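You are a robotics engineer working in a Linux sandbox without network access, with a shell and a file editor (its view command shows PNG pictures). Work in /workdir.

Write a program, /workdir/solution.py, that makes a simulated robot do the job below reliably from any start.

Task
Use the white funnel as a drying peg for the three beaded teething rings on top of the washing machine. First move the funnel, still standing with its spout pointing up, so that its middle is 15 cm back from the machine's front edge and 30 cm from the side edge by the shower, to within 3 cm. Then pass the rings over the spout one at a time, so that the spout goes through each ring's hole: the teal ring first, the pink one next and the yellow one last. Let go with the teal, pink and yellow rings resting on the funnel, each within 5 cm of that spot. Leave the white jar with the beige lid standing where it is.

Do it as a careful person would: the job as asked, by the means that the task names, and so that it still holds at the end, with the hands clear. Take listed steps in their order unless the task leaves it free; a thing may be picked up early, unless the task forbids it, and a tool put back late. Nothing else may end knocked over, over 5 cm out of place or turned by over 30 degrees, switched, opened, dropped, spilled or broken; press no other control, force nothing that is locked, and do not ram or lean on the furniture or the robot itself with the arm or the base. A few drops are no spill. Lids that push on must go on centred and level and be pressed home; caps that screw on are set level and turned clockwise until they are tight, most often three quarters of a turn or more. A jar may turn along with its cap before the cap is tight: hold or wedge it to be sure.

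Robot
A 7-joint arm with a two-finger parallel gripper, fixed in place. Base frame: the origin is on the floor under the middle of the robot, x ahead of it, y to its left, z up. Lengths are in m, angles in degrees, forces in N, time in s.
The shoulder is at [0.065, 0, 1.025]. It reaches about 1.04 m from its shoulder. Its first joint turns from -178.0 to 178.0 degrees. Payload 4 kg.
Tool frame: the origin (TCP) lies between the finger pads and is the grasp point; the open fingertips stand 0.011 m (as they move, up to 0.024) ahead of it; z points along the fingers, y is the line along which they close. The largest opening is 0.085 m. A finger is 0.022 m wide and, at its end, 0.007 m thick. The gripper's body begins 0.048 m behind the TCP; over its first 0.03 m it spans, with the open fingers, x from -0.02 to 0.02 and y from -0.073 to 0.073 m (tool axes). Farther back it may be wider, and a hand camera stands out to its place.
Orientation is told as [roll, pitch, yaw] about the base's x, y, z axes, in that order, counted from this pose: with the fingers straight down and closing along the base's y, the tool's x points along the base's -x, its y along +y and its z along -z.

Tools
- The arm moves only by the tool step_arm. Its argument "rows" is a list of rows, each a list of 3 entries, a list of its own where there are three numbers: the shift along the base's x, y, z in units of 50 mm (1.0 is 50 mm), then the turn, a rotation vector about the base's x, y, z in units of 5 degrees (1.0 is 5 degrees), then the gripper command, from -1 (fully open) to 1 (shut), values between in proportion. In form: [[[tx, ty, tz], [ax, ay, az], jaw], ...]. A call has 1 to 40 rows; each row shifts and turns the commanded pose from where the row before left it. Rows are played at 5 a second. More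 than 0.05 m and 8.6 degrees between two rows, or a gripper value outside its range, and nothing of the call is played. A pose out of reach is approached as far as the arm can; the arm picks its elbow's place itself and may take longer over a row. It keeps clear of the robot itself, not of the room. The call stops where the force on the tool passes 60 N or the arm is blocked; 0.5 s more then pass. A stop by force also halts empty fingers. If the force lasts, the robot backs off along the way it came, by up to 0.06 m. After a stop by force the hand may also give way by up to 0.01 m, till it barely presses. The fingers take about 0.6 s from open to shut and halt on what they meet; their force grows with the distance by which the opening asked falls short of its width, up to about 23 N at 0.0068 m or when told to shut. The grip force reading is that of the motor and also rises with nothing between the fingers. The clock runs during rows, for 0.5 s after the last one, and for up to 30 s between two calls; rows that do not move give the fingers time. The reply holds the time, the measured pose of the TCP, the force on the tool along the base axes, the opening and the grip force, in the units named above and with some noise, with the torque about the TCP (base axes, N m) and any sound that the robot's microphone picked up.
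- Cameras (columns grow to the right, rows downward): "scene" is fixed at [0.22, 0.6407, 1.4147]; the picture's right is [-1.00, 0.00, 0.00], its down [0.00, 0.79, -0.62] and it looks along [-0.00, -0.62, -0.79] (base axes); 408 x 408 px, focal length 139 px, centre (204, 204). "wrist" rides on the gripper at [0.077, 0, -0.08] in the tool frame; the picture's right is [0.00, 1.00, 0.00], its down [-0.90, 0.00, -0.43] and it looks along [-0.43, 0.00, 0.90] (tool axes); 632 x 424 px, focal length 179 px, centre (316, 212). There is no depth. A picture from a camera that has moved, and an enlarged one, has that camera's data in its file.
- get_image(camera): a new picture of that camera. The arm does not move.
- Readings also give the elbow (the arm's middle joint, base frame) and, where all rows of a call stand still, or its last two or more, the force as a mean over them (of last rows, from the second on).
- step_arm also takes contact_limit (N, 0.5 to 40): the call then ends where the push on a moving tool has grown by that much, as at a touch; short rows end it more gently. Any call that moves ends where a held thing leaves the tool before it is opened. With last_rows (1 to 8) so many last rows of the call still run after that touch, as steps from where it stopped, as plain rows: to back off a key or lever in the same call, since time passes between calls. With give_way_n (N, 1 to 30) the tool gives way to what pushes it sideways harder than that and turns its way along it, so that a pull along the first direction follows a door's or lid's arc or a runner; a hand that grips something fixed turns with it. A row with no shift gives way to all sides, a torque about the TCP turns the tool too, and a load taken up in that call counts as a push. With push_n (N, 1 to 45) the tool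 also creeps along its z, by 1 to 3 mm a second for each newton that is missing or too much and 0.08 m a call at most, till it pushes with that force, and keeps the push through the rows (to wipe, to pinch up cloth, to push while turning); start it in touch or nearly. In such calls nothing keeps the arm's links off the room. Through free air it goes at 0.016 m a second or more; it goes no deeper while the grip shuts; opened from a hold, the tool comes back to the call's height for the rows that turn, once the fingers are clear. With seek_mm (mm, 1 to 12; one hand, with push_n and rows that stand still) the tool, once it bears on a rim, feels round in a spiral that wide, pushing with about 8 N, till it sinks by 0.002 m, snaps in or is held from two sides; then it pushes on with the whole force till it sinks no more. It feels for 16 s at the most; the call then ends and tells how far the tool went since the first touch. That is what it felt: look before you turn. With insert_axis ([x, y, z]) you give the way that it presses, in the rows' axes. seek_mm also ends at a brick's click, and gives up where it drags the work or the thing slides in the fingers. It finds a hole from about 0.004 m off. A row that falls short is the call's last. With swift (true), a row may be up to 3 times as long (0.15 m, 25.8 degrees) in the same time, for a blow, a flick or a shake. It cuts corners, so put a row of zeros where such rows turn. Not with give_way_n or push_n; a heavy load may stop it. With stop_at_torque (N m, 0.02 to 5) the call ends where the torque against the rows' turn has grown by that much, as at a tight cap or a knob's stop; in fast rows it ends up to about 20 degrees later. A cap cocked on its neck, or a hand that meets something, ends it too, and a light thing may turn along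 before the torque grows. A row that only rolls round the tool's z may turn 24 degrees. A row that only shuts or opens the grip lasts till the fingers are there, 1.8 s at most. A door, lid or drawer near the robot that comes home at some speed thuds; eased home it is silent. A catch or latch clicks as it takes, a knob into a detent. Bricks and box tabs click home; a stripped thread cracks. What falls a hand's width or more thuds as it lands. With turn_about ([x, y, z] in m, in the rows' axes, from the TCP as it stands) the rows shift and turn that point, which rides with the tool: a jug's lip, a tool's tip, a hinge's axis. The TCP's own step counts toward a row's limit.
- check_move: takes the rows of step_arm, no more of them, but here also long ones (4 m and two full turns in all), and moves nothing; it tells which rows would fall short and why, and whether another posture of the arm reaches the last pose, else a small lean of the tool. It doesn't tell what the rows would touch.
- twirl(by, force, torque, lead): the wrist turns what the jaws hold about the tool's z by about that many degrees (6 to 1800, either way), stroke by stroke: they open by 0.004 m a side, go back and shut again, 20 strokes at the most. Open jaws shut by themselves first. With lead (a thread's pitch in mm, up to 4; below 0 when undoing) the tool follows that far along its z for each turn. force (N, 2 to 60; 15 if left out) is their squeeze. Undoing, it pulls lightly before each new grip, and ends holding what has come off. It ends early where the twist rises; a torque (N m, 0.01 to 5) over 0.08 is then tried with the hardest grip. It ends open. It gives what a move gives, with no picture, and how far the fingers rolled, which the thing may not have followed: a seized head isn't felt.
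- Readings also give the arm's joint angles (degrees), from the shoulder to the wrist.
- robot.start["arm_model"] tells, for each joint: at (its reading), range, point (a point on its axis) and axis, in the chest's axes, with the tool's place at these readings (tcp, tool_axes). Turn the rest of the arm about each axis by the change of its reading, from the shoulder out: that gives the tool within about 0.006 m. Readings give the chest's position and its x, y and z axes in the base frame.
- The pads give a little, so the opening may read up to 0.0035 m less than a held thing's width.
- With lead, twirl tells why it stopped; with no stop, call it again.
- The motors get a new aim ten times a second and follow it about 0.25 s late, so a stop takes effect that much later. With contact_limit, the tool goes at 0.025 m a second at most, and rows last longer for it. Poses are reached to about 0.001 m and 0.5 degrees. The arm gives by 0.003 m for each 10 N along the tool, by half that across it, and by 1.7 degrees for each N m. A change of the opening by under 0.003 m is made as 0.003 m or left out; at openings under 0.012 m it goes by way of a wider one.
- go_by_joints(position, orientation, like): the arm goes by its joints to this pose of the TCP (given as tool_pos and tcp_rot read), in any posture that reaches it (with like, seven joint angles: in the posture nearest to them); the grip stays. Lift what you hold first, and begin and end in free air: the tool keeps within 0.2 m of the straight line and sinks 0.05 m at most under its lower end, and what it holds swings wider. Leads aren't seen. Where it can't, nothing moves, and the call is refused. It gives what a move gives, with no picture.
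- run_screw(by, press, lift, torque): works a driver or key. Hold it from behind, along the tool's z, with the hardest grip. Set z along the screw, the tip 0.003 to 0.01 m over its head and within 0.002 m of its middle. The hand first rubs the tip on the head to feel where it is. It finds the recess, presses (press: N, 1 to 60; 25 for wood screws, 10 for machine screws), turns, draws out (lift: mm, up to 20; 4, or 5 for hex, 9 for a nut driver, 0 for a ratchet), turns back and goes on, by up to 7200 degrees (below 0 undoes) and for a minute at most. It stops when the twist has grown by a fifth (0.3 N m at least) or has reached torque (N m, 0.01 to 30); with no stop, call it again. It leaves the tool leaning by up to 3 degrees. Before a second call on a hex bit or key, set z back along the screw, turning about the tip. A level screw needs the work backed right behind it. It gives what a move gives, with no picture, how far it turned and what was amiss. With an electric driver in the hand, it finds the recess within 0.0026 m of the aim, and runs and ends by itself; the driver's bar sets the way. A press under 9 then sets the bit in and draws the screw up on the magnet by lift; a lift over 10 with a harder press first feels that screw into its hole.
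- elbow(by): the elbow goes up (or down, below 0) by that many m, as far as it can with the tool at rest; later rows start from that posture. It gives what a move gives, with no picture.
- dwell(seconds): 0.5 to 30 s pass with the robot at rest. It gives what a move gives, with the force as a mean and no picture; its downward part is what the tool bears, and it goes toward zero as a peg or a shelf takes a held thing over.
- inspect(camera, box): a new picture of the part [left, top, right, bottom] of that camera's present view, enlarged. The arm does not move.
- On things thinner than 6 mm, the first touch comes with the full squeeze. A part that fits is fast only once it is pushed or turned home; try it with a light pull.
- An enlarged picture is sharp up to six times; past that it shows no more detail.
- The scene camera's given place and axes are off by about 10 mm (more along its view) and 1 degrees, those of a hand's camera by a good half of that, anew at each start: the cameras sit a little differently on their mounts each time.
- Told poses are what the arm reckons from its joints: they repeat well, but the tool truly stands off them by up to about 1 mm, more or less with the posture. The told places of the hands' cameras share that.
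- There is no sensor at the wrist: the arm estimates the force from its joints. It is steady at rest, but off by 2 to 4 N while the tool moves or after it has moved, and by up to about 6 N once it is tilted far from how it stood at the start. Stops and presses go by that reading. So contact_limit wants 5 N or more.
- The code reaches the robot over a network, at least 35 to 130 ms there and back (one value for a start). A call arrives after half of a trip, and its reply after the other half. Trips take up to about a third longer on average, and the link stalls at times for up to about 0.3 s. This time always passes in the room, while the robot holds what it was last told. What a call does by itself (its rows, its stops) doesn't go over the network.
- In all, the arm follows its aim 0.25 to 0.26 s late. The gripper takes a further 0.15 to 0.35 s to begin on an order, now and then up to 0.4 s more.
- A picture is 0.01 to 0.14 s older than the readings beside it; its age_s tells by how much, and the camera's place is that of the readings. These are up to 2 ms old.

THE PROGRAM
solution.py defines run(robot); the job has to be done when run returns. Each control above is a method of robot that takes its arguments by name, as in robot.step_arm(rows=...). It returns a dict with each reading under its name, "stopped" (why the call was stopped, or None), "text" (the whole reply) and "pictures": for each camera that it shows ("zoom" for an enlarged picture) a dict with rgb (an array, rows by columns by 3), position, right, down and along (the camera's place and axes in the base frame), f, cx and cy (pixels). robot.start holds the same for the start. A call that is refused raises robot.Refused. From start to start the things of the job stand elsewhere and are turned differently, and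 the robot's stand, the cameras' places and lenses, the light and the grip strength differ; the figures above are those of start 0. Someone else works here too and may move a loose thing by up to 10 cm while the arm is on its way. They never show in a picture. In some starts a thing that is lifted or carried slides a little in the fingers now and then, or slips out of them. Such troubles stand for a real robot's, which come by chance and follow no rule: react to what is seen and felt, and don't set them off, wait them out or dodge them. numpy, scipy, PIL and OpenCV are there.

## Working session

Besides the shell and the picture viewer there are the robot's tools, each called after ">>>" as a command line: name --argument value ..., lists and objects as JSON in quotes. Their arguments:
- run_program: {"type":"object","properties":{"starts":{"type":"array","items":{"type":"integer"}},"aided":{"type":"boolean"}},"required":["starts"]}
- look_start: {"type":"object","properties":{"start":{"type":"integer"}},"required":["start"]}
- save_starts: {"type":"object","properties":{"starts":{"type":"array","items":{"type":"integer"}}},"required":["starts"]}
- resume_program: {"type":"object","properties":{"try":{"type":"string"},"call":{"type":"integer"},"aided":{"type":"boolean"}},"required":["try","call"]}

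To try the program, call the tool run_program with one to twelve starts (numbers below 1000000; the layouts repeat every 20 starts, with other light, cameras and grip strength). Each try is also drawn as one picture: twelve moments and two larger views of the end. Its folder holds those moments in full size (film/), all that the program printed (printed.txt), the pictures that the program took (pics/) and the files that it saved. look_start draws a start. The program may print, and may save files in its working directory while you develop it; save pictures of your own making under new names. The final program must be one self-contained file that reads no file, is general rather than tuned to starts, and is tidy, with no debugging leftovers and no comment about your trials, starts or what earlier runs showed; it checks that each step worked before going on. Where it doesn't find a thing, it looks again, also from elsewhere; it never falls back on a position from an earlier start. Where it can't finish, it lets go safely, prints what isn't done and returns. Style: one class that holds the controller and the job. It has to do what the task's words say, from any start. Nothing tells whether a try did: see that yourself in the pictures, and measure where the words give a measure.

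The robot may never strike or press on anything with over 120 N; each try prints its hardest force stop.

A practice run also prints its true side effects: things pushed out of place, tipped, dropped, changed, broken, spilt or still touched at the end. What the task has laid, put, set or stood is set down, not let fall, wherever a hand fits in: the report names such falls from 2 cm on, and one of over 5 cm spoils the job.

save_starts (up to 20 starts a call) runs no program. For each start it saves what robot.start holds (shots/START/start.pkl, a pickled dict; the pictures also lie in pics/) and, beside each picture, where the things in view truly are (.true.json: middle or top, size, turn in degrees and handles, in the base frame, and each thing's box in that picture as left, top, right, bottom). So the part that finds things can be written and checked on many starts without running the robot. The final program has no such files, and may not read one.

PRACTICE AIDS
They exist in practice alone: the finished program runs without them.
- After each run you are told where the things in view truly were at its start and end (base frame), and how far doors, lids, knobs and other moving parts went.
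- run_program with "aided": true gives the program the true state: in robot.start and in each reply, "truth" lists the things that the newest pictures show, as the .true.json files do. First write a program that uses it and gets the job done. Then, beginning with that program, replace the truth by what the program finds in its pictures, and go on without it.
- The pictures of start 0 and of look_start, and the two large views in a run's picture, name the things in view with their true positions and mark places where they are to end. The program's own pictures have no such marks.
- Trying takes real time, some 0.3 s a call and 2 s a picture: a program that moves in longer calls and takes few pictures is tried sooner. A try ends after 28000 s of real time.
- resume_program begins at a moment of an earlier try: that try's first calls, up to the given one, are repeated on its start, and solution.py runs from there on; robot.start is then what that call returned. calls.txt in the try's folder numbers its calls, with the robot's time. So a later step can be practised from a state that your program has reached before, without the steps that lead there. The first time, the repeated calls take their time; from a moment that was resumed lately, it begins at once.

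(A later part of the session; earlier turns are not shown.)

```bash
cd /workdir; ls runs/052_start523 runs/052_start523/* | head -80; cat runs/052_start523/printed.txt; cat runs/052_start523/calls.txt | tail -30
```

```text
runs/052_start523/calls.txt
runs/052_start523/film.png
runs/052_start523/printed.txt
runs/052_start523/solution.py

runs/052_start523:
calls.txt
film
film.png
pics
printed.txt
solution.py

runs/052_start523/film:
00_0s.png
01_11s.png
02_17s.png
03_29s.png
04_42s.png
05_47s.png
06_64s.png
07_69s.png
08_80s.png
09_92s.png
10_98s.png
11_106s.png

runs/052_start523/pics:
000_scene.json
000_scene.png
000_wrist.json
000_wrist.png
003_wrist.json
003_wrist.png
007_zoom.json
007_zoom.png
009_wrist.json
009_wrist.png
010_zoom.json
010_zoom.png
014_zoom.json
014_zoom.png
015_wrist.json
015_wrist.png
017_zoom.json
017_zoom.png
020_zoom.json
020_zoom.png
034_zoom.json
034_zoom.png
038_wrist.json
038_wrist.png
039_zoom.json
039_zoom.png
042_zoom.json
042_zoom.png
052_zoom.json
052_zoom.png
057_zoom.json
057_zoom.png
058_zoom.json
058_zoom.png
061_zoom.json
061_zoom.png
063_zoom.json
063_zoom.png
072_zoom.json
072_zoom.png
075_zoom.json
075_zoom.png
078_wrist.json
078_wrist.png
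079_zoom.json
079_zoom.png
083_zoom.json
083_zoom.png
087_zoom.json
087_zoom.png
091_wrist.json
091_wrist.png
Stopped: the hand has no room at the pink ring. Not in place: pink, yellow.
46 66.8 s step_arm
47 66.9 s inspect
48 67.1 s inspect
49 69.0 s step_arm
50 69.1 s inspect
51 71.5 s step_arm
52 71.6 s inspect
53 74.7 s step_arm
54 75.9 s step_arm
55 77.5 s step_arm
56 78.7 s step_arm
57 80.3 s step_arm
58 81.5 s step_arm
59 81.6 s inspect
60 86.7 s step_arm
61 86.8 s inspect
62 90.0 s go_by_joints
63 91.0 s step_arm
64 91.1 s get_image
65 91.2 s inspect
66 92.4 s step_arm
67 94.6 s step_arm
68 94.7 s inspect
69 97.7 s step_arm
70 100.9 s step_arm
71 101.0 s inspect
72 104.8 s go_by_joints
73 105.9 s step_arm
74 106.0 s get_image
75 106.2 s inspect
```

```bash
cd /workdir; cat part2.py
```

```text
# ---------------------------------------------------------------- the job

class RingPegJob:
    """Drives the arm and does the job. A step that cannot go on raises RuntimeError."""

    def __init__(self, robot):
        self.robot = robot
        self.lens = robot.start["pictures"]["wrist"]
        self.mount = np.zeros(6)
        self.opening = FULL_OPENING
        self.read(robot.start)
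        self.front = None       # middle of the top's front edge
        self.back = None        # heading from the machine's front to its back
        self.funnel = None      # tip of the spout
        self.jar = None
        self.loose = {}         # colour: centre of each ring that is not on the funnel
        self.stack = []         # colours on the funnel, lowest first
        self.held = None        # "funnel" or a ring's colour

    # ------------------------------------------------------------ motion

    def read(self, reply):
        """Takes over a reply's readings. The heading is counted past half a turn as the last joint is."""
        self.position = np.array(reply["tool_pos"], float)
        self.axes = Rotation.from_euler("xyz", reply["tcp_rot"], degrees=True).as_matrix() * [-1, 1, -1]
        roughly = bearing(self.position - SHOULDER) + reply["joint angles"][6]
        self.heading = roughly + wrapped(bearing(self.axes[:, 1]) + 90 - roughly)
        self.tilt = np.degrees(np.arctan2(self.axes[2, 0], -self.axes[2, 2]))
        self.width = reply["width"]
        self.stopped = reply.get("stopped") or ""

    def holding(self):
        """Whether the fingers still feel the thing that they took."""
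        if self.held == "funnel":
            return 0.005 < self.width < 0.022
        return self.held is not None and self.width > 0.03

    def play(self, steps, **options):
        """Plays (shift, rotation vector) steps at the present opening; False if they were cut short."""
        jaw = 1 - 2 * self.opening / FULL_OPENING
        rows = [[(shift / ROW_SHIFT).tolist(), (turn / ROW_TURN).tolist(), jaw] for shift, turn in steps]
        for first in range(0, len(rows), MOST_ROWS):
            self.read(self.robot.step_arm(rows=rows[first:first + MOST_ROWS], **options))
            if self.stopped:
                return False
        return True

    def glide(self, position, heading, tilt, speed, **options):
        """Eases along a straight line to a pose; False if it was stopped or fell short."""
        shift = position - self.position
        turn = np.array([heading - self.heading, tilt - self.tilt])
        roll = Rotation.from_matrix(self.axes @ attitude(self.heading, self.tilt).T).as_rotvec()
        swing = np.linalg.norm(turn) + np.degrees(np.linalg.norm(roll))
        count = int(np.ceil(max(np.linalg.norm(shift) / speed / ROW_TIME, swing / 5, 1)))
        done = np.r_[(1 - np.cos(np.linspace(0, np.pi, count + 1))) / 2, 1]
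        poses = [Rotation.from_rotvec(roll * (1 - part))
                 * Rotation.from_matrix(attitude(*([self.heading, self.tilt] + part * turn))) for part in done]
        steps = [(shift * part, (after * before.inv()).as_rotvec(degrees=True))
                 for part, before, after in zip(np.diff(done), poses, poses[1:])]
        return self.play(steps, **options) and np.linalg.norm(position - self.position) < 0.005

    def move(self, position, heading=None, tilt=TILT, speed=0.15, **options):
        """Glides to a pose; True on arrival.

        It goes on after a stop for a slip if the thing is still held, and after the arm's own guard has halted it.
        """
        heading = self.heading if heading is None else heading
        for _ in range(4):
            if self.glide(position, heading, tilt, speed, **options):
                return True
            if "robot's body" in self.stopped:
                speed /= 2
            elif not (self.held and "left the tool" in self.stopped
                      and self.set_opening(self.opening) and self.holding()):
                break
        return False

    def settle_at(self, position, heading):
        """Moves slowly to a pose nearby and corrects what the arm falls short by."""
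        for _ in range(3):
            if not self.move(position, heading, speed=0.06):
                return False
            if np.linalg.norm(position - self.position) < 0.0008:
                break
        return True

    def lower_to(self, position, heading):
        """Goes down gently; False at a touch, which counts once it has been felt twice."""
        return any(self.move(position, heading, speed=0.035, contact_limit=TOUCH) for _ in range(2))

    def pause(self):
        return self.play([(np.zeros(3), np.zeros(3))] * 3)

    def set_opening(self, opening):
        """Drives the fingers and waits until they are at rest; False if they do not come to rest."""
        self.opening = opening
        for _ in range(10):
            before = self.width
            if self.pause() and abs(self.width - before) < 0.001:
                return True
        return False

    def let_go(self):
        """Lets the hand come to rest, then opens it."""
        self.pause()
        self.set_opening(SPOUT_OPENING if self.held == "funnel" else FULL_OPENING)
        self.held = None

    def rise(self):
        """Straight up until the hand is over everything on the top."""
        return self.position[2] > TRAVEL_Z - 0.005 or self.move(at_height(self.position, TRAVEL_Z), tilt=self.tilt)

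    def swing(self, position, heading, tilt):
        """Goes to a pose by the joints, if the arm can, and ends with the elbow up and the shoulder untwisted."""
        axes = attitude(heading, tilt)
        azimuth = bearing(position - WRIST_BEHIND_TCP * axes[:, 2] - SHOULDER)
        orientation = Rotation.from_matrix(axes * [-1, 1, -1]).as_euler("xyz", degrees=True)
        with contextlib.suppress(self.robot.Refused):
            self.read(self.robot.go_by_joints(position=position.tolist(), orientation=orientation.tolist(),
                                              like=[azimuth, 10, 0, 95, 0, 70, wrapped(heading - azimuth)]))

    def travel(self, position, heading, tilt=TILT):
        """Takes the empty hand up, and then open over the things to a pose at or above the travel height.

        Coming down from a lookout, the upper arm passes the vertical, where a straight line may twist the shoulder.
        """
        if not self.rise():
            return False
        if self.position[2] > TRAVEL_Z + 0.1 > position[2]:
            self.swing(position + 0.02 * UP, heading, tilt)
        self.opening = FULL_OPENING
        return self.move(position, heading, tilt)

    def go_to_lookout(self, right, back):
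        """Takes the hand high over the top; by the joints if its posture does not let it follow a straight line."""
        place = self.on_top(right, back, LOOKOUT_Z)
        if np.linalg.norm(place - self.position) > 0.01 and not self.travel(place, self.back) and not self.stopped:
            self.swing(place, self.back, TILT)

    # ------------------------------------------------------------ planning

    def on_top(self, right, back, z):
        """The point so far right of the front edge's middle and so far back from it."""
        return at_height(self.front + right * level(self.back - 90) + back * level(self.back), z)

    def top_coordinates(self, points):
        return (points - self.front) @ level(self.back - 90), (points - self.front) @ level(self.back)

    def inside_edges(self, points):
        """How far points lie inside the free part of the top."""
        right, back = self.top_coordinates(points)
        return np.minimum(TOP_WIDTH / 2 - np.abs(right), np.minimum(back, CABINET_FROM_FRONT - back))

    def spot(self):
        """Where the funnel belongs; the shower is on the right of the machine."""
        return self.on_top(TOP_WIDTH / 2 - SPOT_FROM_SIDE, SPOT_FROM_FRONT, SPOUT_Z)

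    def posts(self, ignore=()):
        """The things on the top as upright cylinders."""
        posts = [(centre, RING_RADIUS, 2 * centre[2] - TOP_Z)
                 for colour, centre in self.loose.items() if colour not in ignore]
        if self.jar is not None:
            posts.append((self.jar, JAR_RADIUS, LID_Z))
        if self.funnel is not None and "funnel" not in ignore:
            radii = np.linspace(FUNNEL_RADIUS, SPOUT_RADIUS, 6)
            tops = np.r_[TOP_Z + np.arange(1, 6) * CONE_HEIGHT / 5, SPOUT_Z]
            posts += [(self.funnel, radius, top) for radius, top in zip(radii, tops)]
            if self.stack:
                posts.append((self.funnel, RING_RADIUS, seat_z(len(self.stack) - 0.5)))
        return posts

    def room(self, positions, heading, opening, ignore):
        """The least gap that the hand has to things, cabinet and shower screen at each position."""
        balls = hand_balls(opening)
        centres = positions[..., None, :] + balls[:, :3] @ attitude(heading, TILT).T
        right, back = self.top_coordinates(centres)
        gaps = [CABINET_FROM_FRONT - back, TOP_WIDTH / 2 + SCREEN_FROM_SIDE - right]
        gaps += [off_post(centres, post) for post in self.posts(ignore)]
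        return (np.min(gaps, 0) - balls[:, 3]).min(-1)

    def best_heading(self, positions, opening, ignore, liked=None, normal=UP):
        """The heading that suits the arm, leaves the hand room at all positions and is near the liked one.

        A leaning ring, given by its normal, is best gripped across its level diameter.
        """
        positions = np.atleast_2d(positions)
        outward = bearing(positions.mean(0) - SHOULDER)
        liked = outward if liked is None else liked

        def merit(heading):
            axes = attitude(heading, TILT)
            reach = np.linalg.norm(positions - WRIST_BEHIND_TCP * axes[:, 2] - SHOULDER, axis=1)
            ease = min(reach.min() - WRIST_REACH[0], WRIST_REACH[1] - reach.max(), 0.015)
            room = self.room(positions, heading, opening, ignore).min()
            return (2 * min(room, 0.008) + min(room, 0.025) + ease
                    - 0.05 * abs(normal @ axes[:, 1]) - 1e-4 * abs(heading - liked))

        return max(outward + np.arange(-112.0, 113, 4), key=merit)

    def gap_to_things(self, points, radius, ignore, above=TOP_Z):
        """The gap that a disc, carried at a height, has to the things at each of the points."""
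        gaps = [apart(points, place) - size - radius for place, size, top in self.posts(ignore) if top > above]
        return np.min(gaps + [np.ones(points.shape[:-1])], 0)

    def funnel_target(self):
        """The spot, shifted a little if something stands very close to it, and the gap there."""
        places = plane_grid(self.spot(), self.back, 0.016, 0.016, 0.002).reshape(-1, 3)
        places = places[apart(places, self.spot()) <= 0.0161]
        gaps = self.gap_to_things(places, FUNNEL_RADIUS, ["funnel"])
        best = np.argmax(2 * np.minimum(gaps, 0.008) - apart(places, self.spot()))
        return places[best], gaps[best]

    def funnel_route(self, target):
        """The lowest lift and a corner point with which the funnel gets to the target untouched."""
        corners = plane_grid(self.on_top(0, 0.16, SPOUT_Z), self.back, 0.24, 0.10, 0.02).reshape(-1, 3)
        corners = np.vstack([(self.funnel + target) / 2, corners])
        ways = np.concatenate([np.linspace(self.funnel, corners, 20), np.linspace(corners, target, 20)])
        length = apart(corners, self.funnel) + apart(corners, target)
        for lift in (0.008, RING_HEIGHT + 0.012, LID_Z - TOP_Z + 0.015):
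            gaps = self.gap_to_things(ways, FUNNEL_RADIUS, ["funnel"], TOP_Z + lift - 0.005)
            clear = gaps.min(0) >= min(0.012, gaps[0, 0] - 0.001, gaps[-1, 0] - 0.001)
            if clear.any():
                break
        return lift, corners[np.argmin(length + ~clear)]

    def free_place(self, colour):
        """A place with room for a ring, near the hand, well inside the edges and off the funnel's spot."""
        places = plane_grid(self.on_top(0, 0.17, RING_Z), self.back, 0.21, 0.07, 0.01).reshape(-1, 3)
        gaps = np.minimum(self.gap_to_things(places, RING_RADIUS, [colour]),
                          apart(places, self.spot()) - FUNNEL_RADIUS - RING_RADIUS)
        return places[np.argmax(np.minimum(gaps, 0.04) - 0.1 * apart(places, self.position))]

    # ------------------------------------------------------------ seeing

    def look(self):
        return make_view(self.robot.get_image(camera="wrist")["pictures"]["wrist"], self.mount)

    def enlarge(self, middle, half_height):
        """An enlarged view of the part of the wrist picture round a pixel."""
        size = np.array(self.lens["rgb"].shape[1::-1])
        half = size * min(0.5, max(half_height / size[1], 1 / 12))
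        middle = np.clip(middle, half, size - half)
        box = np.round(np.r_[middle - half, middle + half]).astype(int).tolist()
        return make_view(self.robot.inspect(camera="wrist", box=box)["pictures"]["zoom"], self.mount)

    def look_at(self, point, radius):
        """An enlarged view of everything within a radius of a point."""
        position, axes = on_mount(self.position + self.axes @ CAMERA_PLACE, CAMERA_AXES @ self.axes.T, self.mount)
        camera = {"position": position, "axes": axes, "f": self.lens["f"],
                  "centre": np.array([self.lens["cx"], self.lens["cy"]])}
        depth = max((point - position) @ axes[2], 0.02)
        return self.enlarge(project(camera, point), self.lens["f"] * radius / depth)

    def top_grid(self, z, step):
        return plane_grid(self.on_top(0, 0.165, z), self.back, 0.35, 0.215, step)

    def find_machine(self):
        """Looks round from near the shoulder for a top of the machine's size with rings on it."""
        first = make_view(self.lens, self.mount)
        grid = plane_grid(at_height(SHOULDER, RING_Z), 0, 0.9, 0.9, 0.004)
        ring, clear = max((spot_ring(first, colour, grid, 0.004) for colour in ORDER), key=lambda seen: seen[1])
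        outward = bearing((ring if clear > 0.6 else self.position) - SHOULDER)
        for azimuth in outward + np.array([0, -30, 30, -60, 60]):
            self.move(at_height(SHOULDER + 0.3 * level(azimuth), TOP_Z + 0.35), azimuth)
            view = self.look()
            rings = [centre for centre, clear in (spot_ring(view, colour, grid, 0.004) for colour in ORDER)
                     if clear > 0.6]
            if rings:
                near = at_height(np.mean(rings, 0), TOP_Z)
                headings = bearing(near - SHOULDER) + np.arange(-60, 61, 2.0)
                self.front, self.back, clear = find_top(view, near, headings, 0.4, 0.005)
                if clear > 0.35 and min(self.inside_edges(np.array(rings))) > -0.02:
                    return
        raise RuntimeError("the washing machine's top was not found")

    def calibrate(self):
        """Finds how the wrist camera sits on its mount, with the white top behind the gripper."""
        height, width = self.lens["rgb"].shape[:2]
< truncated lines 281-345 >
..." + ", ".join(sorted(missing)))

    def hover_over_funnel(self, heading):
        """Brings the camera straight over the spout and measures it; returns that view, or None."""
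        for _ in range(3):
            camera = attitude(heading, TILT) @ CAMERA_PLACE
            self.travel(at_height(self.funnel - camera, TRAVEL_Z + 0.01), heading)
            view = self.look_at(at_height(self.funnel, TOP_Z), 0.10)
            tip = spot_spout(view, self.funnel, 0.04)
            if tip is None:
                return None
            moved, self.funnel = apart(tip, self.funnel), tip
            if moved < 0.012:
                return view
        return None

    def see_spout(self, reach):
        """Measures the spout's tip again; False if it is not within reach of where it was."""
        tip = spot_spout(self.look_at(self.funnel, 0.04), self.funnel, reach)
        if tip is not None:
            self.funnel = tip
        return tip is not None

    def see_top_ring(self):
        """Whether the uppermost ring still lies where the funnel was."""
        seat = at_height(self.funnel, seat_z(len(self.stack) - 1))
        grid = plane_grid(seat, 0, 0.07, 0.07, 0.001)
        centre, clear = spot_ring(self.look_at(seat, 0.06), self.stack[-1], grid, 0.001)
        return clear > 0.25 and apart(centre, seat) < 0.015

    def funnel_is_there(self):
        """A check from close by, where rings behind the spout's tip make it hard to see."""
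        return self.see_top_ring() if self.stack else self.see_spout(0.008)

    # ------------------------------------------------------------ the funnel

    def spout_grip(self, tip, heading):
        """The TCP for pads on the spout, above any rings."""
        z = max(SPOUT_Z - 0.015, seat_z(len(self.stack) - 0.5) + finger_depth(0.012) + 0.003)
        return at_height(tip - 0.006 * level(heading), z)

    def move_funnel(self):
        """Takes the funnel by its spout and carries it, just off the top, to its spot."""
        way = np.linspace(self.spout_grip(self.funnel, self.back), self.spout_grip(self.spot(), self.back), 6)
        heading = self.best_heading(way, SPOUT_OPENING, ["funnel"])
        if self.hover_over_funnel(heading) is None:
            return
        self.note_things(self.look())
        target, gap = self.funnel_target()
        if gap < 0.002:
            return
        self.opening = SPOUT_OPENING
        above = at_height(self.spout_grip(self.funnel, heading), SPOUT_Z + 0.04)
        if not (self.settle_at(above, heading) and self.funnel_is_there()
                and self.lower_to(self.spout_grip(self.funnel, heading), heading)
                and self.funnel_is_there()):
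            return
        self.held = "funnel"
        self.set_opening(0.0)
        lift, corner = self.funnel_route(target)
        for point in (self.funnel, corner, target):
            if not (self.holding() and self.move(self.spout_grip(point, heading) + lift * UP, heading, speed=0.06)):
                break
        self.set_funnel_down()

    def set_funnel_down(self):
        """Lowers the funnel, if it is still in the fingers, onto the top and lets go."""
        if self.holding():
            tip = self.position + 0.006 * level(self.heading)
            self.lower_to(self.spout_grip(tip, self.heading), self.heading)
        self.let_go()

    # ------------------------------------------------------------ the rings

    def ring_grip(self, centre, heading):
        """The TCP for pads that span a ring at its widest, just clear of what it lies on."""
        return centre + (finger_depth(2 * RING_RADIUS) - RING_HEIGHT / 2 + 0.002) * UP - 0.003 * level(heading)

    def see_loose_ring(self, colour, radius):
        """Measures a loose ring where it was last seen; returns its normal, or None if it is not there."""
        ring = fit_ring(self.look_at(self.loose[colour], radius), colour, self.loose[colour])
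        if ring is None:
            return None
        flat = ring["normal"][2] > np.cos(np.radians(10)) and ring["centre"][2] < RING_Z + 0.008
        self.loose[colour] = at_height(ring["centre"], RING_Z) if flat else ring["centre"] - 0.002 * UP
        return UP if flat else ring["normal"]

    def see_held_ring(self, most_lean):
        """The centre of the ring in the fingers, or None unless it is seen there and is level enough."""
        expected = self.position - self.ring_grip(np.zeros(3), self.heading)
        ring = fit_ring(self.look_at(expected, 0.06), self.held, expected, self.axes[:, 1], self.width / 0.066)
        if ring is None or np.linalg.norm(ring["centre"] - expected) > 0.02:
            return None
        return ring["centre"] if ring["normal"][2] > np.cos(np.radians(most_lean)) else None

    def tip_over(self, view, colour):
        """Nudges a ring flat, to the side with more room, if the view from above shows it on its edge; True if so."""
        grid = plane_grid(at_height(self.loose[colour], TOP_Z + RING_RADIUS), 0, 0.07, 0.07, 0.001)
        beads = spot_beads(view, colour, grid, 0.001)
        if beads is None:
            return False
        spread, ways = np.linalg.eigh(np.cov(beads[:, :2].T))
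        if np.sqrt(spread[0]) > 0.01:
            return False
        centre, sides = beads.mean(0), np.outer([1, -1], np.r_[ways[:, 0], 0])
        lying = centre + RING_RADIUS * sides
        side = sides[np.argmax(np.minimum(self.gap_to_things(lying, RING_RADIUS, [colour]),
                                          3 * (self.inside_edges(lying) - RING_RADIUS)))]
        start, end = way = centre + np.outer([-0.03, 0.012], side) + (0.01 + finger_depth(0.0)) * UP
        heading = self.best_heading(way, 0.0, [colour])
        if self.room(way, heading, 0.0, [colour]).min() < 0:
            return False
        self.set_opening(0.0)
        if (self.move(at_height(start, TRAVEL_Z), heading) and self.move(start + 0.04 * UP, heading, speed=0.1)
                and self.lower_to(start, heading)):
            self.move(end, heading, speed=0.035, contact_limit=TOUCH)
        return True

    def pick_ring(self, colour):
        """Grips a ring across its outside and lifts it; True if it came up with the hand."""
        heading = self.best_heading(self.ring_grip(self.loose[colour], self.back), FULL_OPENING, [colour])
        self.travel(at_height(self.loose[colour] - 0.02 * level(heading), TRAVEL_Z), heading)
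        view = self.look()
        self.note_things(view)
        if self.tip_over(view, colour):
            return False
        normal = self.see_loose_ring(colour, 0.07)
        if normal is None:
            return False
        centre = self.loose[colour]
        heading = self.best_heading(self.ring_grip(centre, heading), FULL_OPENING, [colour], normal=normal)
        grip = self.ring_grip(centre, heading)
        if self.room(grip, heading, FULL_OPENING, [colour]) < -0.005:
            raise RuntimeError(f"the hand has no room at the {colour} ring")
        if not (self.move(at_height(grip, TRAVEL_Z), heading) and self.move(grip + 0.03 * UP, heading, speed=0.1)):
            return False
        if self.see_loose_ring(colour, 0.055) is None or apart(self.loose[colour], centre) > 0.008:
            return False
        grip = self.ring_grip(self.loose[colour], heading)
        if not (self.settle_at(grip + 0.018 * UP, heading) and self.lower_to(grip, heading)):
            return False
        self.held = colour
        self.opening = RING_OPENING
        self.pause()
        self.opening = 0.0
        self.move(grip + 0.004 * UP, heading)       # the fingertips swing down as they close
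        if self.set_opening(0.0) and self.holding():
            self.move(grip + (RING_HEIGHT + 0.018) * UP, heading, speed=0.05)
            if self.holding():
                return True
        self.let_go()
        return False

    def carry_ring(self, place, heading):
        """Takes the held ring over a place, no higher than the things on the way demand."""
        headings = np.linspace(self.heading, heading, 16)
        for z in np.arange(self.position[2], max(self.position[2], TRAVEL_Z) + 0.01, 0.015):
            way = np.linspace(at_height(self.position, z), at_height(place, z), 16)
            rooms = [self.room(point, turn, self.width, [self.held]) for point, turn in zip(way, headings)]
            gaps = np.minimum(rooms, self.gap_to_things(way, RING_RADIUS, [self.held], z - 0.028))
            if gaps.min() >= min(0.008, gaps[0] - 0.001):
                break
        return ((z == self.position[2] or self.move(way[0], speed=0.1))
                and self.move(way[-1], heading, speed=0.1))

    def bring_to_spout(self):
        """Carries the held ring to the funnel and up, until the camera looks past it down the spout.

        It comes from the left and stays low for long, so that it would not fall off the top if it slipped.
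        """
        grip = self.ring_grip(at_height(self.funnel, seat_z(len(self.stack))), self.back)
        heading = self.best_heading(grip, FULL_OPENING, ["funnel", self.held], liked=self.back - 100)
        beside = self.funnel - (FUNNEL_RADIUS + RING_RADIUS + 0.02) * level(heading)
        short_of = self.ring_grip(self.funnel + 0.028 * UP - (RING_RADIUS + 0.015) * level(heading), heading)
        if apart(self.position, self.funnel) > RING_RADIUS and not self.carry_ring(beside, heading):
            return False
        return self.move(at_height(self.position, short_of[2])) and self.move(short_of, heading, speed=0.1)

    def thread_ring(self):
        """Passes the held ring over the spout and lowers it to its seat; False if it cannot go on."""
        if not (self.bring_to_spout() and self.see_spout(0.012)):
            return False
        if self.stack and not self.see_top_ring():
            self.stack.pop()
            return False
        heading = self.heading
        for _ in range(8):
            centre = self.see_held_ring(most_lean=35)
            if centre is None:
                return False
            centred = self.position + at_height(self.funnel - centre, 0)
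            if centre[2] < SPOUT_Z - 0.006 and apart(centre, self.funnel) < 0.012:
                self.lower_to(centred + (seat_z(len(self.stack)) + 0.008 - centre[2]) * UP, heading)
                return True
            if centre[2] < SPOUT_Z + 0.018:
                self.move(self.position + (SPOUT_Z + 0.028 - centre[2]) * UP, heading, speed=0.06)
            elif apart(centre, self.funnel) > 0.002:
                self.move(centred, heading, speed=0.08)
            else:
                self.lower_to(centred + (SPOUT_Z - 0.012 - centre[2]) * UP, heading)
        return False

    def lay_ring_down(self):
        """Takes the ring, if it is still in the fingers, down to a free place on the top and lets go."""
        if self.holding() and (self.position[2] > SPOUT_Z or apart(self.position, self.funnel) < RING_RADIUS):
            self.rise()
            self.note_funnel(self.look_at(self.funnel - 0.1 * UP, 0.18))
        for _ in range(3):
            place = self.free_place(self.held)
            heading = self.best_heading(self.ring_grip(place, self.back), FULL_OPENING, [self.held], self.heading)
            grip = self.ring_grip(place, heading) + 0.004 * UP
            if not self.holding() or (self.carry_ring(grip, heading) and self.move(grip + 0.03 * UP, speed=0.1)):
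                break
        if self.holding():
            self.lower_to(at_height(self.position, grip[2]), self.heading)
        self.let_go()

    def ring_is_seated(self, colour):
        """Looks down the spout: if the ring lies round it, counts it to the stack and returns True."""
        view = self.hover_over_funnel(self.heading)
        if view is None:
            self.survey({"funnel"})
            view = self.hover_over_funnel(self.back)
        if view is None or not encircles(view, colour, at_height(self.funnel, seat_z(len(self.stack)))):
            return False
        self.stack.append(colour)
        del self.loose[colour]
        return True

    def place_ring(self, colour):
        """One try at getting a ring onto the funnel. A ring that sits badly in the fingers is laid down again."""
        if apart(self.loose[colour], self.funnel) < FUNNEL_RADIUS and self.ring_is_seated(colour):
            return
        if not self.pick_ring(colour):
            return
        threaded = self.see_held_ring(most_lean=20) is not None and self.thread_ring()
        if self.holding() and not threaded:
            self.lay_ring_down()
            return
        self.let_go()
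        if ORDER[len(self.stack)] == colour:
            self.ring_is_seated(colour)

    def clear_spot(self):
        """Lays aside the ring that is in the way of the funnel."""
        in_the_way = [colour for colour, centre in self.loose.items()
                      if apart(centre, self.spot()) < FUNNEL_RADIUS + RING_RADIUS + 0.01]
        if not in_the_way:
            raise RuntimeError("the jar stands too close to the funnel's spot")
        if self.pick_ring(in_the_way[0]):
            self.lay_ring_down()

    # ------------------------------------------------------------ the whole job

    def undone(self):
        """What is still to do, as far as the pictures have shown."""
        placed = self.funnel is not None and apart(self.funnel, self.spot()) <= SPOT_TOLERANCE
        return ([] if placed else ["funnel"]) + list(ORDER[len(self.stack):])

    def work(self):
        """Looks at the top and takes the next step that it calls for, until none is left."""
        self.find_machine()
        self.calibrate()
        self.measure_top()
        for _ in range(MOST_STEPS):
            self.survey({"funnel", *ORDER} - set(self.stack) | ({"jar"} if self.jar is None else set()))
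            undone = self.undone()
            if not undone:
                return
            if undone[0] != "funnel":
                self.place_ring(undone[0])
            elif self.funnel_target()[1] < 0.002:
                self.clear_spot()
            else:
                self.move_funnel()
        raise RuntimeError("too many tries came to nothing")

    def withdraw(self):
        """Puts down whatever is in the fingers and takes the hand up out of the way."""
        if self.held == "funnel":
            self.set_funnel_down()
        elif self.held:
            self.lay_ring_down()
        self.rise()

    def run(self):
        try:
            self.work()
        except (RuntimeError, self.robot.Refused) as trouble:
            print(f"Stopped: {trouble}. Not in place: {', '.join(self.undone()) or 'unknown'}.")
            with contextlib.suppress(self.robot.Refused):
                self.withdraw()
        else:
            print(f"Done: the funnel is {1000 * apart(self.funnel, self.spot()):.0f} mm from its spot "
                  f"and bears the rings in the order {', '.join(self.stack)}.")


def run(robot):
    RingPegJob(robot).run()
```

```bash
cd /workdir; cat part1.py | head -330
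```

```text
"""Stand the funnel on its spot on the washing machine and pass three rings over its spout.

Everything is located with the wrist camera, whose mount is first calibrated on the outline of
the open gripper. The hand works tilted, so that the camera looks straight down and the spout
passes beside the palm while a ring is lowered all the way to its seat.
Lengths are in metres and angles in degrees unless a name says otherwise.
"""

import contextlib

import cv2
import numpy as np
from scipy.ndimage import map_coordinates
from scipy.optimize import least_squares
from scipy.spatial.transform import Rotation

# The job.
ORDER = ("teal", "pink", "yellow")
SPOT_FROM_FRONT = 0.15
SPOT_FROM_SIDE = 0.30
SPOT_TOLERANCE = 0.02
MOST_STEPS = 24

# The washing machine; the cabinet and the shower screen are measured from its front and side edge.
TOP_Z = 0.85
TOP_WIDTH = 0.60
CABINET_FROM_FRONT = 0.345
SCREEN_FROM_SIDE = 0.06

# The things on it.
FUNNEL_RADIUS = 0.0575
CONE_HEIGHT = 0.07
SPOUT_RADIUS = 0.008
SPOUT_Z = TOP_Z + 0.125
JAR_RADIUS = 0.046
LID_RADIUS = 0.033
LID_Z = TOP_Z + 0.147
BEADS = 11
BEAD_CIRCLE = 0.0278
BEAD_RADIUS = 0.0092
RING_RADIUS = BEAD_CIRCLE + BEAD_RADIUS
RING_HEIGHT = 0.017
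RING_Z = TOP_Z + RING_HEIGHT / 2
FIRST_SEAT_Z = TOP_Z + 0.068

# Direction and least strength of each colour in the white-balanced chroma plane.
HUES = {"teal": (207, 0.15), "pink": (10, 0.075), "yellow": (84, 0.28), "beige": (78, 0.04)}

# From this brightness on, pale colours fade into white.
GLARE = 232

# A ring counts as seen when this many points of its outline, about 1 mm apart, fit its shape.
LEAST_OUTLINE = 100

# The nominal wrist camera (its place, and its right, down and along axes) in the tool frame.
CAMERA_PLACE = np.array([0.0764, -0.0004, -0.0784])
CAMERA_AXES = np.array([[0, 1, 0], [-0.9027, 0, -0.4302], [-0.4302, 0, 0.9027]])

# Straight edges in the outline of one half of the open gripper: end points in the tool frame, mm.
FINGER_EDGES = np.array([
    [[6.5, -43.1, 10.8], [-6.5, -43.25, 11.1]],
    [[-11.55, -43.4, 4.0], [-10.65, -42.9, -25.0]],
    [[-10.9, -46.2, -26.65], [-10.45, -44.3, -26.9]],
    [[7.2, -56.05, -23.5], [7.2, -56.05, -13.0]],
])
PALM_EDGES = np.array([
    [[9.9, -14.8, -48.9], [9.9, -8.5, -48.9]],
    [[9.95, -6.9, -49.25], [9.9, -1.5, -50.65]],
    [[10.15, -15.4, -49.8], [10.05, -15.4, -50.6]],
])

# The robot and how it is driven.
SHOULDER = np.array([0.065, 0.0, 1.025])
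WRIST_BEHIND_TCP = 0.31
WRIST_REACH = (0.26, 0.70)
FULL_OPENING = 0.085
SPOUT_OPENING = 0.045
RING_OPENING = 0.06
TILT = 20.0
TRAVEL_Z = LID_Z + 0.04
LOOKOUT_Z = TOP_Z + 0.33
TOUCH = 7.0
ROW_TIME, ROW_SHIFT, ROW_TURN, MOST_ROWS = 0.2, 0.05, 5.0, 40

UP = np.array([0.0, 0.0, 1.0])


# ---------------------------------------------------------------- geometry

def level(heading):
    """The horizontal unit vector of a heading."""
    return np.array([np.cos(np.radians(heading)), np.sin(np.radians(heading)), 0.0])


def bearing(vector):
    """The heading of a vector."""
    return np.degrees(np.arctan2(vector[1], vector[0]))


def wrapped(angle):
    return (angle + 180.0) % 360.0 - 180.0


def at_height(point, z):
    return np.array([point[0], point[1], z])


def apart(a, b):
    """Horizontal distance."""
    return np.linalg.norm(np.asarray(a)[..., :2] - np.asarray(b)[..., :2], axis=-1)


def plane_grid(centre, heading, half_width, half_depth, step):
    """Points of a level grid whose columns run to the right of the heading and rows along it."""
    across = np.arange(-round(half_width / step), round(half_width / step) + 1) * step
    along = np.arange(-round(half_depth / step), round(half_depth / step) + 1) * step
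    return centre + across[None, :, None] * level(heading - 90) + along[:, None, None] * level(heading)


def attitude(heading, tilt):
    """Tool axes (columns) with the fingers leaning forward along the heading and the camera on top."""
    sin, cos = np.sin(np.radians(tilt)), np.cos(np.radians(tilt))
    ahead = level(heading)
    return np.column_stack([cos * ahead + sin * UP, level(heading - 90), sin * ahead - cos * UP])


def fingertip(opening):
    """How far the fingertips stand ahead of the TCP; they swing forward on their links as they close."""
    return np.sqrt(0.057 ** 2 - (opening / 2 - 0.006) ** 2) - 0.0325


def finger_depth(opening):
    """How far the lowest corner of the fingers lies under the TCP of the tilted hand."""
    return fingertip(opening) * np.cos(np.radians(TILT)) + 0.011 * np.sin(np.radians(TILT)) + 0.001


def hand_balls(opening):
    """The hand, its camera and the wrist as balls (x, y, z, radius) in the tool frame."""
    half, tip = opening / 2, fingertip(opening)
    side = [(x, half + 0.0035, tip - 0.0035, 0.004) for x in (-0.0075, 0, 0.0075)]
    side += [(x, half + 0.007, tip - back, 0.007) for x in (-0.005, 0.005) for back in (0.015, 0.028)]
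    side += [(x, half + 0.014, tip - 0.045, 0.014) for x in (-0.006, 0.006)]
    side += [(0, 0.042 + half / 4, -0.063, 0.022), (0, 0.045, -0.09, 0.022), (0, 0.02, -0.068, 0.02),
             (0.055, 0.025, -0.17, 0.03)]
    middle = [(0.083, 0, -0.092, 0.03), (0.055, 0, -0.115, 0.02), (0, 0, -0.11, 0.042), (0, 0, -0.16, 0.048),
              (0, 0, -0.22, 0.05), (0, 0, -WRIST_BEHIND_TCP, 0.065)]
    return np.vstack([side, np.array(side) * [1, -1, 1, 1], middle])


def off_post(points, post):
    """Distance of points from an upright cylinder, given as (place, radius, height of its top)."""
    place, radius, top = post
    beside, above = apart(points, place) - radius, points[..., 2] - top
    return np.hypot(np.maximum(beside, 0), np.maximum(above, 0)) + np.minimum(np.maximum(beside, above), 0)


def seat_z(number):
    """Height of a ring's centre on the funnel; the lowest ring has number 0."""
    return FIRST_SEAT_Z + number * RING_HEIGHT


# ---------------------------------------------------------------- pictures

def on_mount(position, axes, mount):
    """A camera's place and axes, corrected by a shift and a rotation vector in its own frame."""
    return position + mount[:3] @ axes, Rotation.from_rotvec(mount[3:6]).as_matrix() @ axes


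def make_view(picture, mount):
    """A picture's camera geometry with its brightness, its white-balanced chroma and where it is overexposed."""
    told = np.array([picture["right"], picture["down"], picture["along"]], float)
    position, axes = on_mount(np.array(picture["position"], float), told, mount)
    rgb = cv2.GaussianBlur(np.asarray(picture["rgb"], np.float32), (0, 0), 0.7)
    grey = rgb.mean(2) + 1e-3
    bright = grey >= np.percentile(grey, 60)
    white = np.median(rgb[bright] / grey[bright][:, None], 0)
    full = float(np.percentile(grey, 90))
    log = np.log(rgb / white / full + 0.04)
    chroma = np.dstack([log[..., 0] - log[..., 1], (log[..., 0] + log[..., 1]) / 2 - log[..., 2]])
    return {"position": position, "axes": axes, "f": picture["f"], "grey": grey / full, "chroma": chroma,
            "glare": grey > GLARE, "centre": np.array([picture["cx"], picture["cy"]]) - 0.5}


def project(view, points):
    local = (np.asarray(points) - view["position"]) @ view["axes"].T
    return view["centre"] + view["f"] * local[..., :2] / np.maximum(local[..., 2:], 1e-3)


def rays(view, pixels):
    flat = (np.asarray(pixels, float) - view["centre"]) / view["f"]
    way = np.concatenate([flat, np.ones_like(flat[..., :1])], -1) @ view["axes"]
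    return way / np.linalg.norm(way, axis=-1, keepdims=True)


def sample(view, image, grid, outside=0.0):
    """The image as it appears on a grid of points in the room."""
    pixels = np.clip(project(view, grid), -1e4, 1e4).astype(np.float32)
    return cv2.remap(image.astype(np.float32), pixels, None, cv2.INTER_LINEAR,
                     borderMode=cv2.BORDER_CONSTANT, borderValue=outside)


def blurred(image, sigma):
    return cv2.GaussianBlur(image, (0, 0), sigma)


def band_mean(image, inner, outer):
    """At each pixel, the mean over the band between two radii (in pixels)."""
    span = np.arange(-int(outer) - 1, int(outer) + 2)
    radius = np.hypot(span[:, None], span[None, :])
    kernel = ((radius >= inner) & (radius <= outer)).astype(np.float32)
    return cv2.filter2D(image, -1, kernel / kernel.sum(), borderType=cv2.BORDER_CONSTANT)


def peak(score, grid):
    """The grid point with the highest score, and that score."""
    index = np.unravel_index(np.argmax(score), score.shape)
    return grid[index].copy(), float(score[index])


def colour_mask(view, colour):
    hue, least = HUES[colour]
    along, across = view["chroma"] @ level(hue)[:2], view["chroma"] @ level(hue + 90)[:2]
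    mask = (along > least + 0.02 / view["grey"]) & (np.abs(across) < 0.03 + 0.4 * along)
    if colour == "beige":
        return mask & (along < HUES["yellow"][1]) & (view["grey"] > 0.6)
    return mask & (view["grey"] > 0.04)


# ---------------------------------------------------------------- finding things

def gripper_outline(edges):
    """Points along edges of one half of the gripper and along their mirror images."""
    half = np.linspace(edges[:, 0], edges[:, 1], 8).reshape(-1, 3) / 1000
    return np.vstack([half, half * [1, -1, 1]])


def fit_mount(view):
    """The camera's mounting error, from the open gripper's outline against a bright ground.

    The fingers are always in view; the palm sharpens the fit as far as it shows.
    Returns the mount and the share of the modelled outline that it explains.
    """
    dark = (cv2.resize(view["grey"], None, fx=2, fy=2, interpolation=cv2.INTER_CUBIC) < 0.42).astype(np.uint8)
    field = cv2.distanceTransform(1 - dark, cv2.DIST_L2, 5) - cv2.distanceTransform(dark, cv2.DIST_L2, 5)
    field = blurred((field - np.sign(field) / 2) / 2, 1.5)
    fingers, palm = gripper_outline(FINGER_EDGES), gripper_outline(PALM_EDGES)

    def misfit(x, points):
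        position, axes = on_mount(CAMERA_PLACE, CAMERA_AXES, x)
        pixels = project(dict(view, position=position, axes=axes), points) * 2 + 0.5
        return map_coordinates(field, [pixels[..., 1], pixels[..., 0]], order=1, cval=50.0) - x[6]

    def solve(x, points):
        for tolerance in (4.0, 1.5, 0.5):
            fit = least_squares(lambda x: np.r_[misfit(x, points), 10 * x[3:6], x[6]], x, loss="cauchy",
                                f_scale=tolerance, x_scale=[1e-3] * 3 + [3e-3] * 3 + [1], max_nfev=40)
            x = fit.x
        return fit

    across, along = np.linspace(-0.015, 0.015, 21), np.linspace(-0.027, 0.027, 37)
    shifts = np.stack(np.meshgrid(across, across, along), -1).reshape(-1, 3)
    rough = np.minimum(np.abs(misfit(np.zeros(7), fingers[::3] - (shifts @ CAMERA_AXES)[:, None])), 10).mean(1)
    fits = [solve(np.r_[shift, np.zeros(4)], fingers) for shift in shifts[np.argsort(rough)[:6]]]
    best = min(fits, key=lambda fit: fit.cost).x
    outline = np.vstack([fingers, palm[np.abs(misfit(best, palm)) < 10]])
    best = solve(best, outline).x
    return best[:6], float(np.mean(np.abs(misfit(best, outline)) < 0.7))


def find_top(view, near, headings, reach, step):
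    """The machine's top as a bright rectangle, with the middle of its front edge within reach of near.

    Returns that middle, the heading from the front to the back, and how clear the edges are (to 1).
    """
    wide, deep, gap = round(TOP_WIDTH / 2 / step), round(0.14 / step), max(1, round(0.004 / step))
    best = (near, headings[0], -1.0)
    for heading in headings:
        grid = plane_grid(near, heading, reach + 0.32, reach + 0.30, step)
        grey = sample(view, view["grey"], grid, np.nan)

        def rise(axis):
            before, after = np.roll(grey, gap, axis), np.roll(grey, -gap, axis)
            return np.nan_to_num(np.tanh((after - before) / 0.25) * (np.maximum(before, after) > 0.7))

        front = cv2.blur(rise(0), (2 * wide + 1, 1))
        sides = np.roll(cv2.blur(rise(1), (1, 2 * deep + 1)), -deep, 0)
        score = (front + np.roll(sides, wide, 1) - np.roll(sides, -wide, 1)) / 3
        middle, clear = peak(np.where(apart(grid, near) <= reach, score, -1), grid)
        if clear > best[2]:
            best = (middle, heading, clear)
    return best


def spot_ring(view, colour, grid, step):
    """Where on the grid a ring of this colour lies, and how complete it looks (to 1)."""
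    mask = sample(view, colour_mask(view, colour), grid)
    score = (band_mean(mask, (BEAD_CIRCLE - 0.006) / step, (BEAD_CIRCLE + 0.006) / step)
             - 0.5 * band_mean(mask, 0, 0.012 / step)
             - band_mean(mask, (RING_RADIUS + 0.006) / step, (RING_RADIUS + 0.016) / step))
    return peak(score, grid)


def spot_beads(view, colour, grid, step):
    """The grid points of a patch of this colour that may be a ring in any attitude, or None."""
    mask = sample(view, colour_mask(view, colour), grid)
    middle, share = peak(band_mean(mask, 0, RING_RADIUS / step), grid)
    return grid[(mask > 0.5) & (apart(grid, middle) < RING_RADIUS + 0.015)] if share > 0.15 else None


def encircles(view, colour, point):
    """Whether beads of this colour lie all round a point; overexposure may have wiped out every other one."""
    ways = np.array([level(angle) for angle in range(0, 360, 10)])
    spokes = point + np.arange(0.01, 0.05, 0.001)[:, None, None] * ways
    crossed = sample(view, colour_mask(view, colour), spokes).sum(0) > 3
    return bool(np.convolve(np.tile(crossed, 2), np.ones(8), "valid").all())


def spot_lid(view, grid, step):
    """Where on the grid the jar's beige lid is, and how complete it looks (to 1)."""
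    mask = sample(view, colour_mask(view, "beige"), grid)
    score = (band_mean(mask, 0, LID_RADIUS / step)
             - 0.5 * band_mean(mask, LID_RADIUS / step + 1, (LID_RADIUS + 0.012) / step))
    return peak(score, grid)


def hole_map(view, grid, step):
    """How much each grid point looks like the spout's tip: a dark dot with brightness all round (to 1)."""
    grey = blurred(sample(view, view["grey"], grid), 0.0004 / step)

    def brightest(angle):
```

```bash
cd /workdir; sed -n 275,350p part2.py; cat build.sh; cat sum.sh tr.sh; cat pp.py
```

```text
                    return
        raise RuntimeError("the washing machine's top was not found")

    def calibrate(self):
        """Finds how the wrist camera sits on its mount, with the white top behind the gripper."""
        height, width = self.lens["rgb"].shape[:2]
        for right in (0.0, -0.07, 0.07):
            self.travel(self.on_top(right, 0.19, TRAVEL_Z + 0.02), self.back, 50.0)
            self.mount = np.zeros(6)
            self.mount, share = fit_mount(self.enlarge(np.array([width / 2, height * 0.75]), height / 4))
            if share > 0.75:
                return
        raise RuntimeError("the wrist camera could not be calibrated")

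    def measure_top(self):
        for back in (0.0, 0.05, -0.04):
            self.go_to_lookout(0, back)
            front, heading, clear = find_top(self.look(), self.front, self.back + np.arange(-4, 4.1, 0.5), 0.04, 0.002)
            if clear > 0.4:
                self.front, self.back = front, heading
                return
        raise RuntimeError("the edges of the machine's top are not clear")

    def note_things(self, view):
        """Takes note of the jar and the loose rings that a view shows; returns their names."""
        seen = set()
        lid, clear = spot_lid(view, self.top_grid(LID_Z, 0.002), 0.002)
        if clear > 0.6:
            if clear > 0.85 or self.jar is None or apart(lid, self.jar) > 0.025:
                self.jar = lid
            seen.add("jar")
        grid = self.top_grid(RING_Z, 0.002)
        for colour in set(ORDER) - {self.held, *self.stack}:
            centre, clear = spot_ring(view, colour, grid, 0.002)
            if clear > 0.4:
                self.loose[colour] = centre
                seen.add(colour)
        return seen

    def note_beads(self, view, colours):
        """Takes note of rings that show only as a patch, as one on its edge does; returns their names."""
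        grid = plane_grid(self.on_top(0, CABINET_FROM_FRONT / 2, RING_Z), self.back,
                          TOP_WIDTH / 2, CABINET_FROM_FRONT / 2, 0.002)
        patches = {colour: spot_beads(view, colour, grid, 0.002) for colour in colours}
        seen = {colour: beads.mean(0) for colour, beads in patches.items() if beads is not None}
        self.loose.update(seen)
        return set(seen)

    def note_funnel(self, view):
        """Takes note of the funnel if a view shows it standing upright; returns its name if so."""
        tip, clear = spot_funnel(view, self.top_grid(SPOUT_Z, 0.001), 0.001)
        if clear < 0.55:
            return set()
        self.funnel = tip
        return {"funnel"}

    def survey(self, wanted):
        """Looks over the whole top, and from other places too while one of the wanted things is missing."""
        missing, glimpsed = set(wanted), set()
        for right, back in ((0, 0), (0.14, 0.02), (-0.14, 0.02), (0, 0.12), (0.2, 0.1), (-0.2, 0.1)):
            self.go_to_lookout(right, back)
            closer = self.look_at(self.on_top(0, 0.15, TOP_Z), 0.27)
            missing -= self.note_funnel(closer) | self.note_things(closer)
            if missing:
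                missing -= self.note_things(self.look())
            if not missing:
                return
            glimpsed |= self.note_beads(closer, missing.intersection(ORDER) - glimpsed)
        missing -= glimpsed
        if missing & {"funnel", "jar", *ORDER[len(self.stack):][:1]}:
            raise RuntimeError("not seen on the top: " + ", ".join(sorted(missing)))

    def hover_over_funnel(self, heading):
        """Brings the camera straight over the spout and measures it; returns that view, or None."""
        for _ in range(3):
            camera = attitude(heading, TILT) @ CAMERA_PLACE
#!/bin/bash
cd /workdir; cat part1.py part2.py > solution.py; [ "$1" = final ] || cat trace.py.txt >> solution.py; python3 -c "import solution"
#!/bin/bash
for r in runs/$1_*; do echo "${r#runs/}: $(grep -E '^(pick_ring|thread_ring|ring_is_seated|lay_ring_down|move_funnel)' $r/trace.txt | sed -E 's/pick_ring/P/; s/thread_ring\(\)/T/; s/ring_is_seated/S/; s/move_funnel\(\)/F/; s/ -> True//; s/ -> None//; s/ -> False/!/; s/\((.)[a-z]*\)/\1/' | tr '\n' ' ') | $(grep -E 'stopped|out of reach' $r/trace.txt | sed -E 's/^(#[0-9]+) t=[0-9.]+ n=[0-9c]+ \[[^,]*,[^,]*, ([^]]*)\].* w=([0-9.]+).* j=\[[^]]*\] /\1 z\2 w\3 /; s/stopped in row [0-9]+: //; s/the held thing left the tool.*/left/' | cut -c1-70 | tr '\n' ';')"; done
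#!/bin/bash
# tr.sh run from to : compact trace
sed -n "${2:-1},${3:-\$}p" runs/$1*/trace.txt | awk '/^    truth/{if($0==last)next; last=$0} {print}' | sed -E 's/ j=\[[^]]*\]//; s/^(#[0-9]+) (inspect|get_image)$/\1/; s/; the commanded pose.*//' | cut -c1-230 | grep -vE '^#[0-9]+$'
"""pp.py run out cols scale call... : montage of the pictures taken at the given call numbers"""
import sys,glob,re,os
from PIL import Image, ImageDraw
def pictures(run):
    d=glob.glob(f'/workdir/runs/{run}*')[0]
    calls=[int(l.split()[0]) for l in open(d+'/calls.txt') if l.split()[-1] in('inspect','get_image')]
    f=[x for x in sorted(glob.glob(d+'/pics/*.png'),key=lambda x:int(os.path.basename(x).split('_')[0])) if not os.path.basename(x).startswith('000')]
    return dict(zip(calls,f))
if __name__=='__main__':
    out,cols,scale=sys.argv[1],int(sys.argv[2]),float(sys.argv[3])
    ims=[]
    for a in sys.argv[4:]:
        if ':' in a: run,a=a.split(':'); P=pictures(run)
        im=Image.open(P[int(a)]).convert('RGB'); im=im.resize((int(632*scale),int(424*scale)),Image.LANCZOS); ImageDraw.Draw(im).text((3,3),f'{run} #{a}',fill=(255,0,0)); ims.append(im)
    w,h=ims[0].size
    M=Image.new('RGB',(w*cols,h*-(-len(ims)//cols)))
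    for i,im in enumerate(ims): M.paste(im,(i%cols*w,i//cols*h))
    M.save(out)
```

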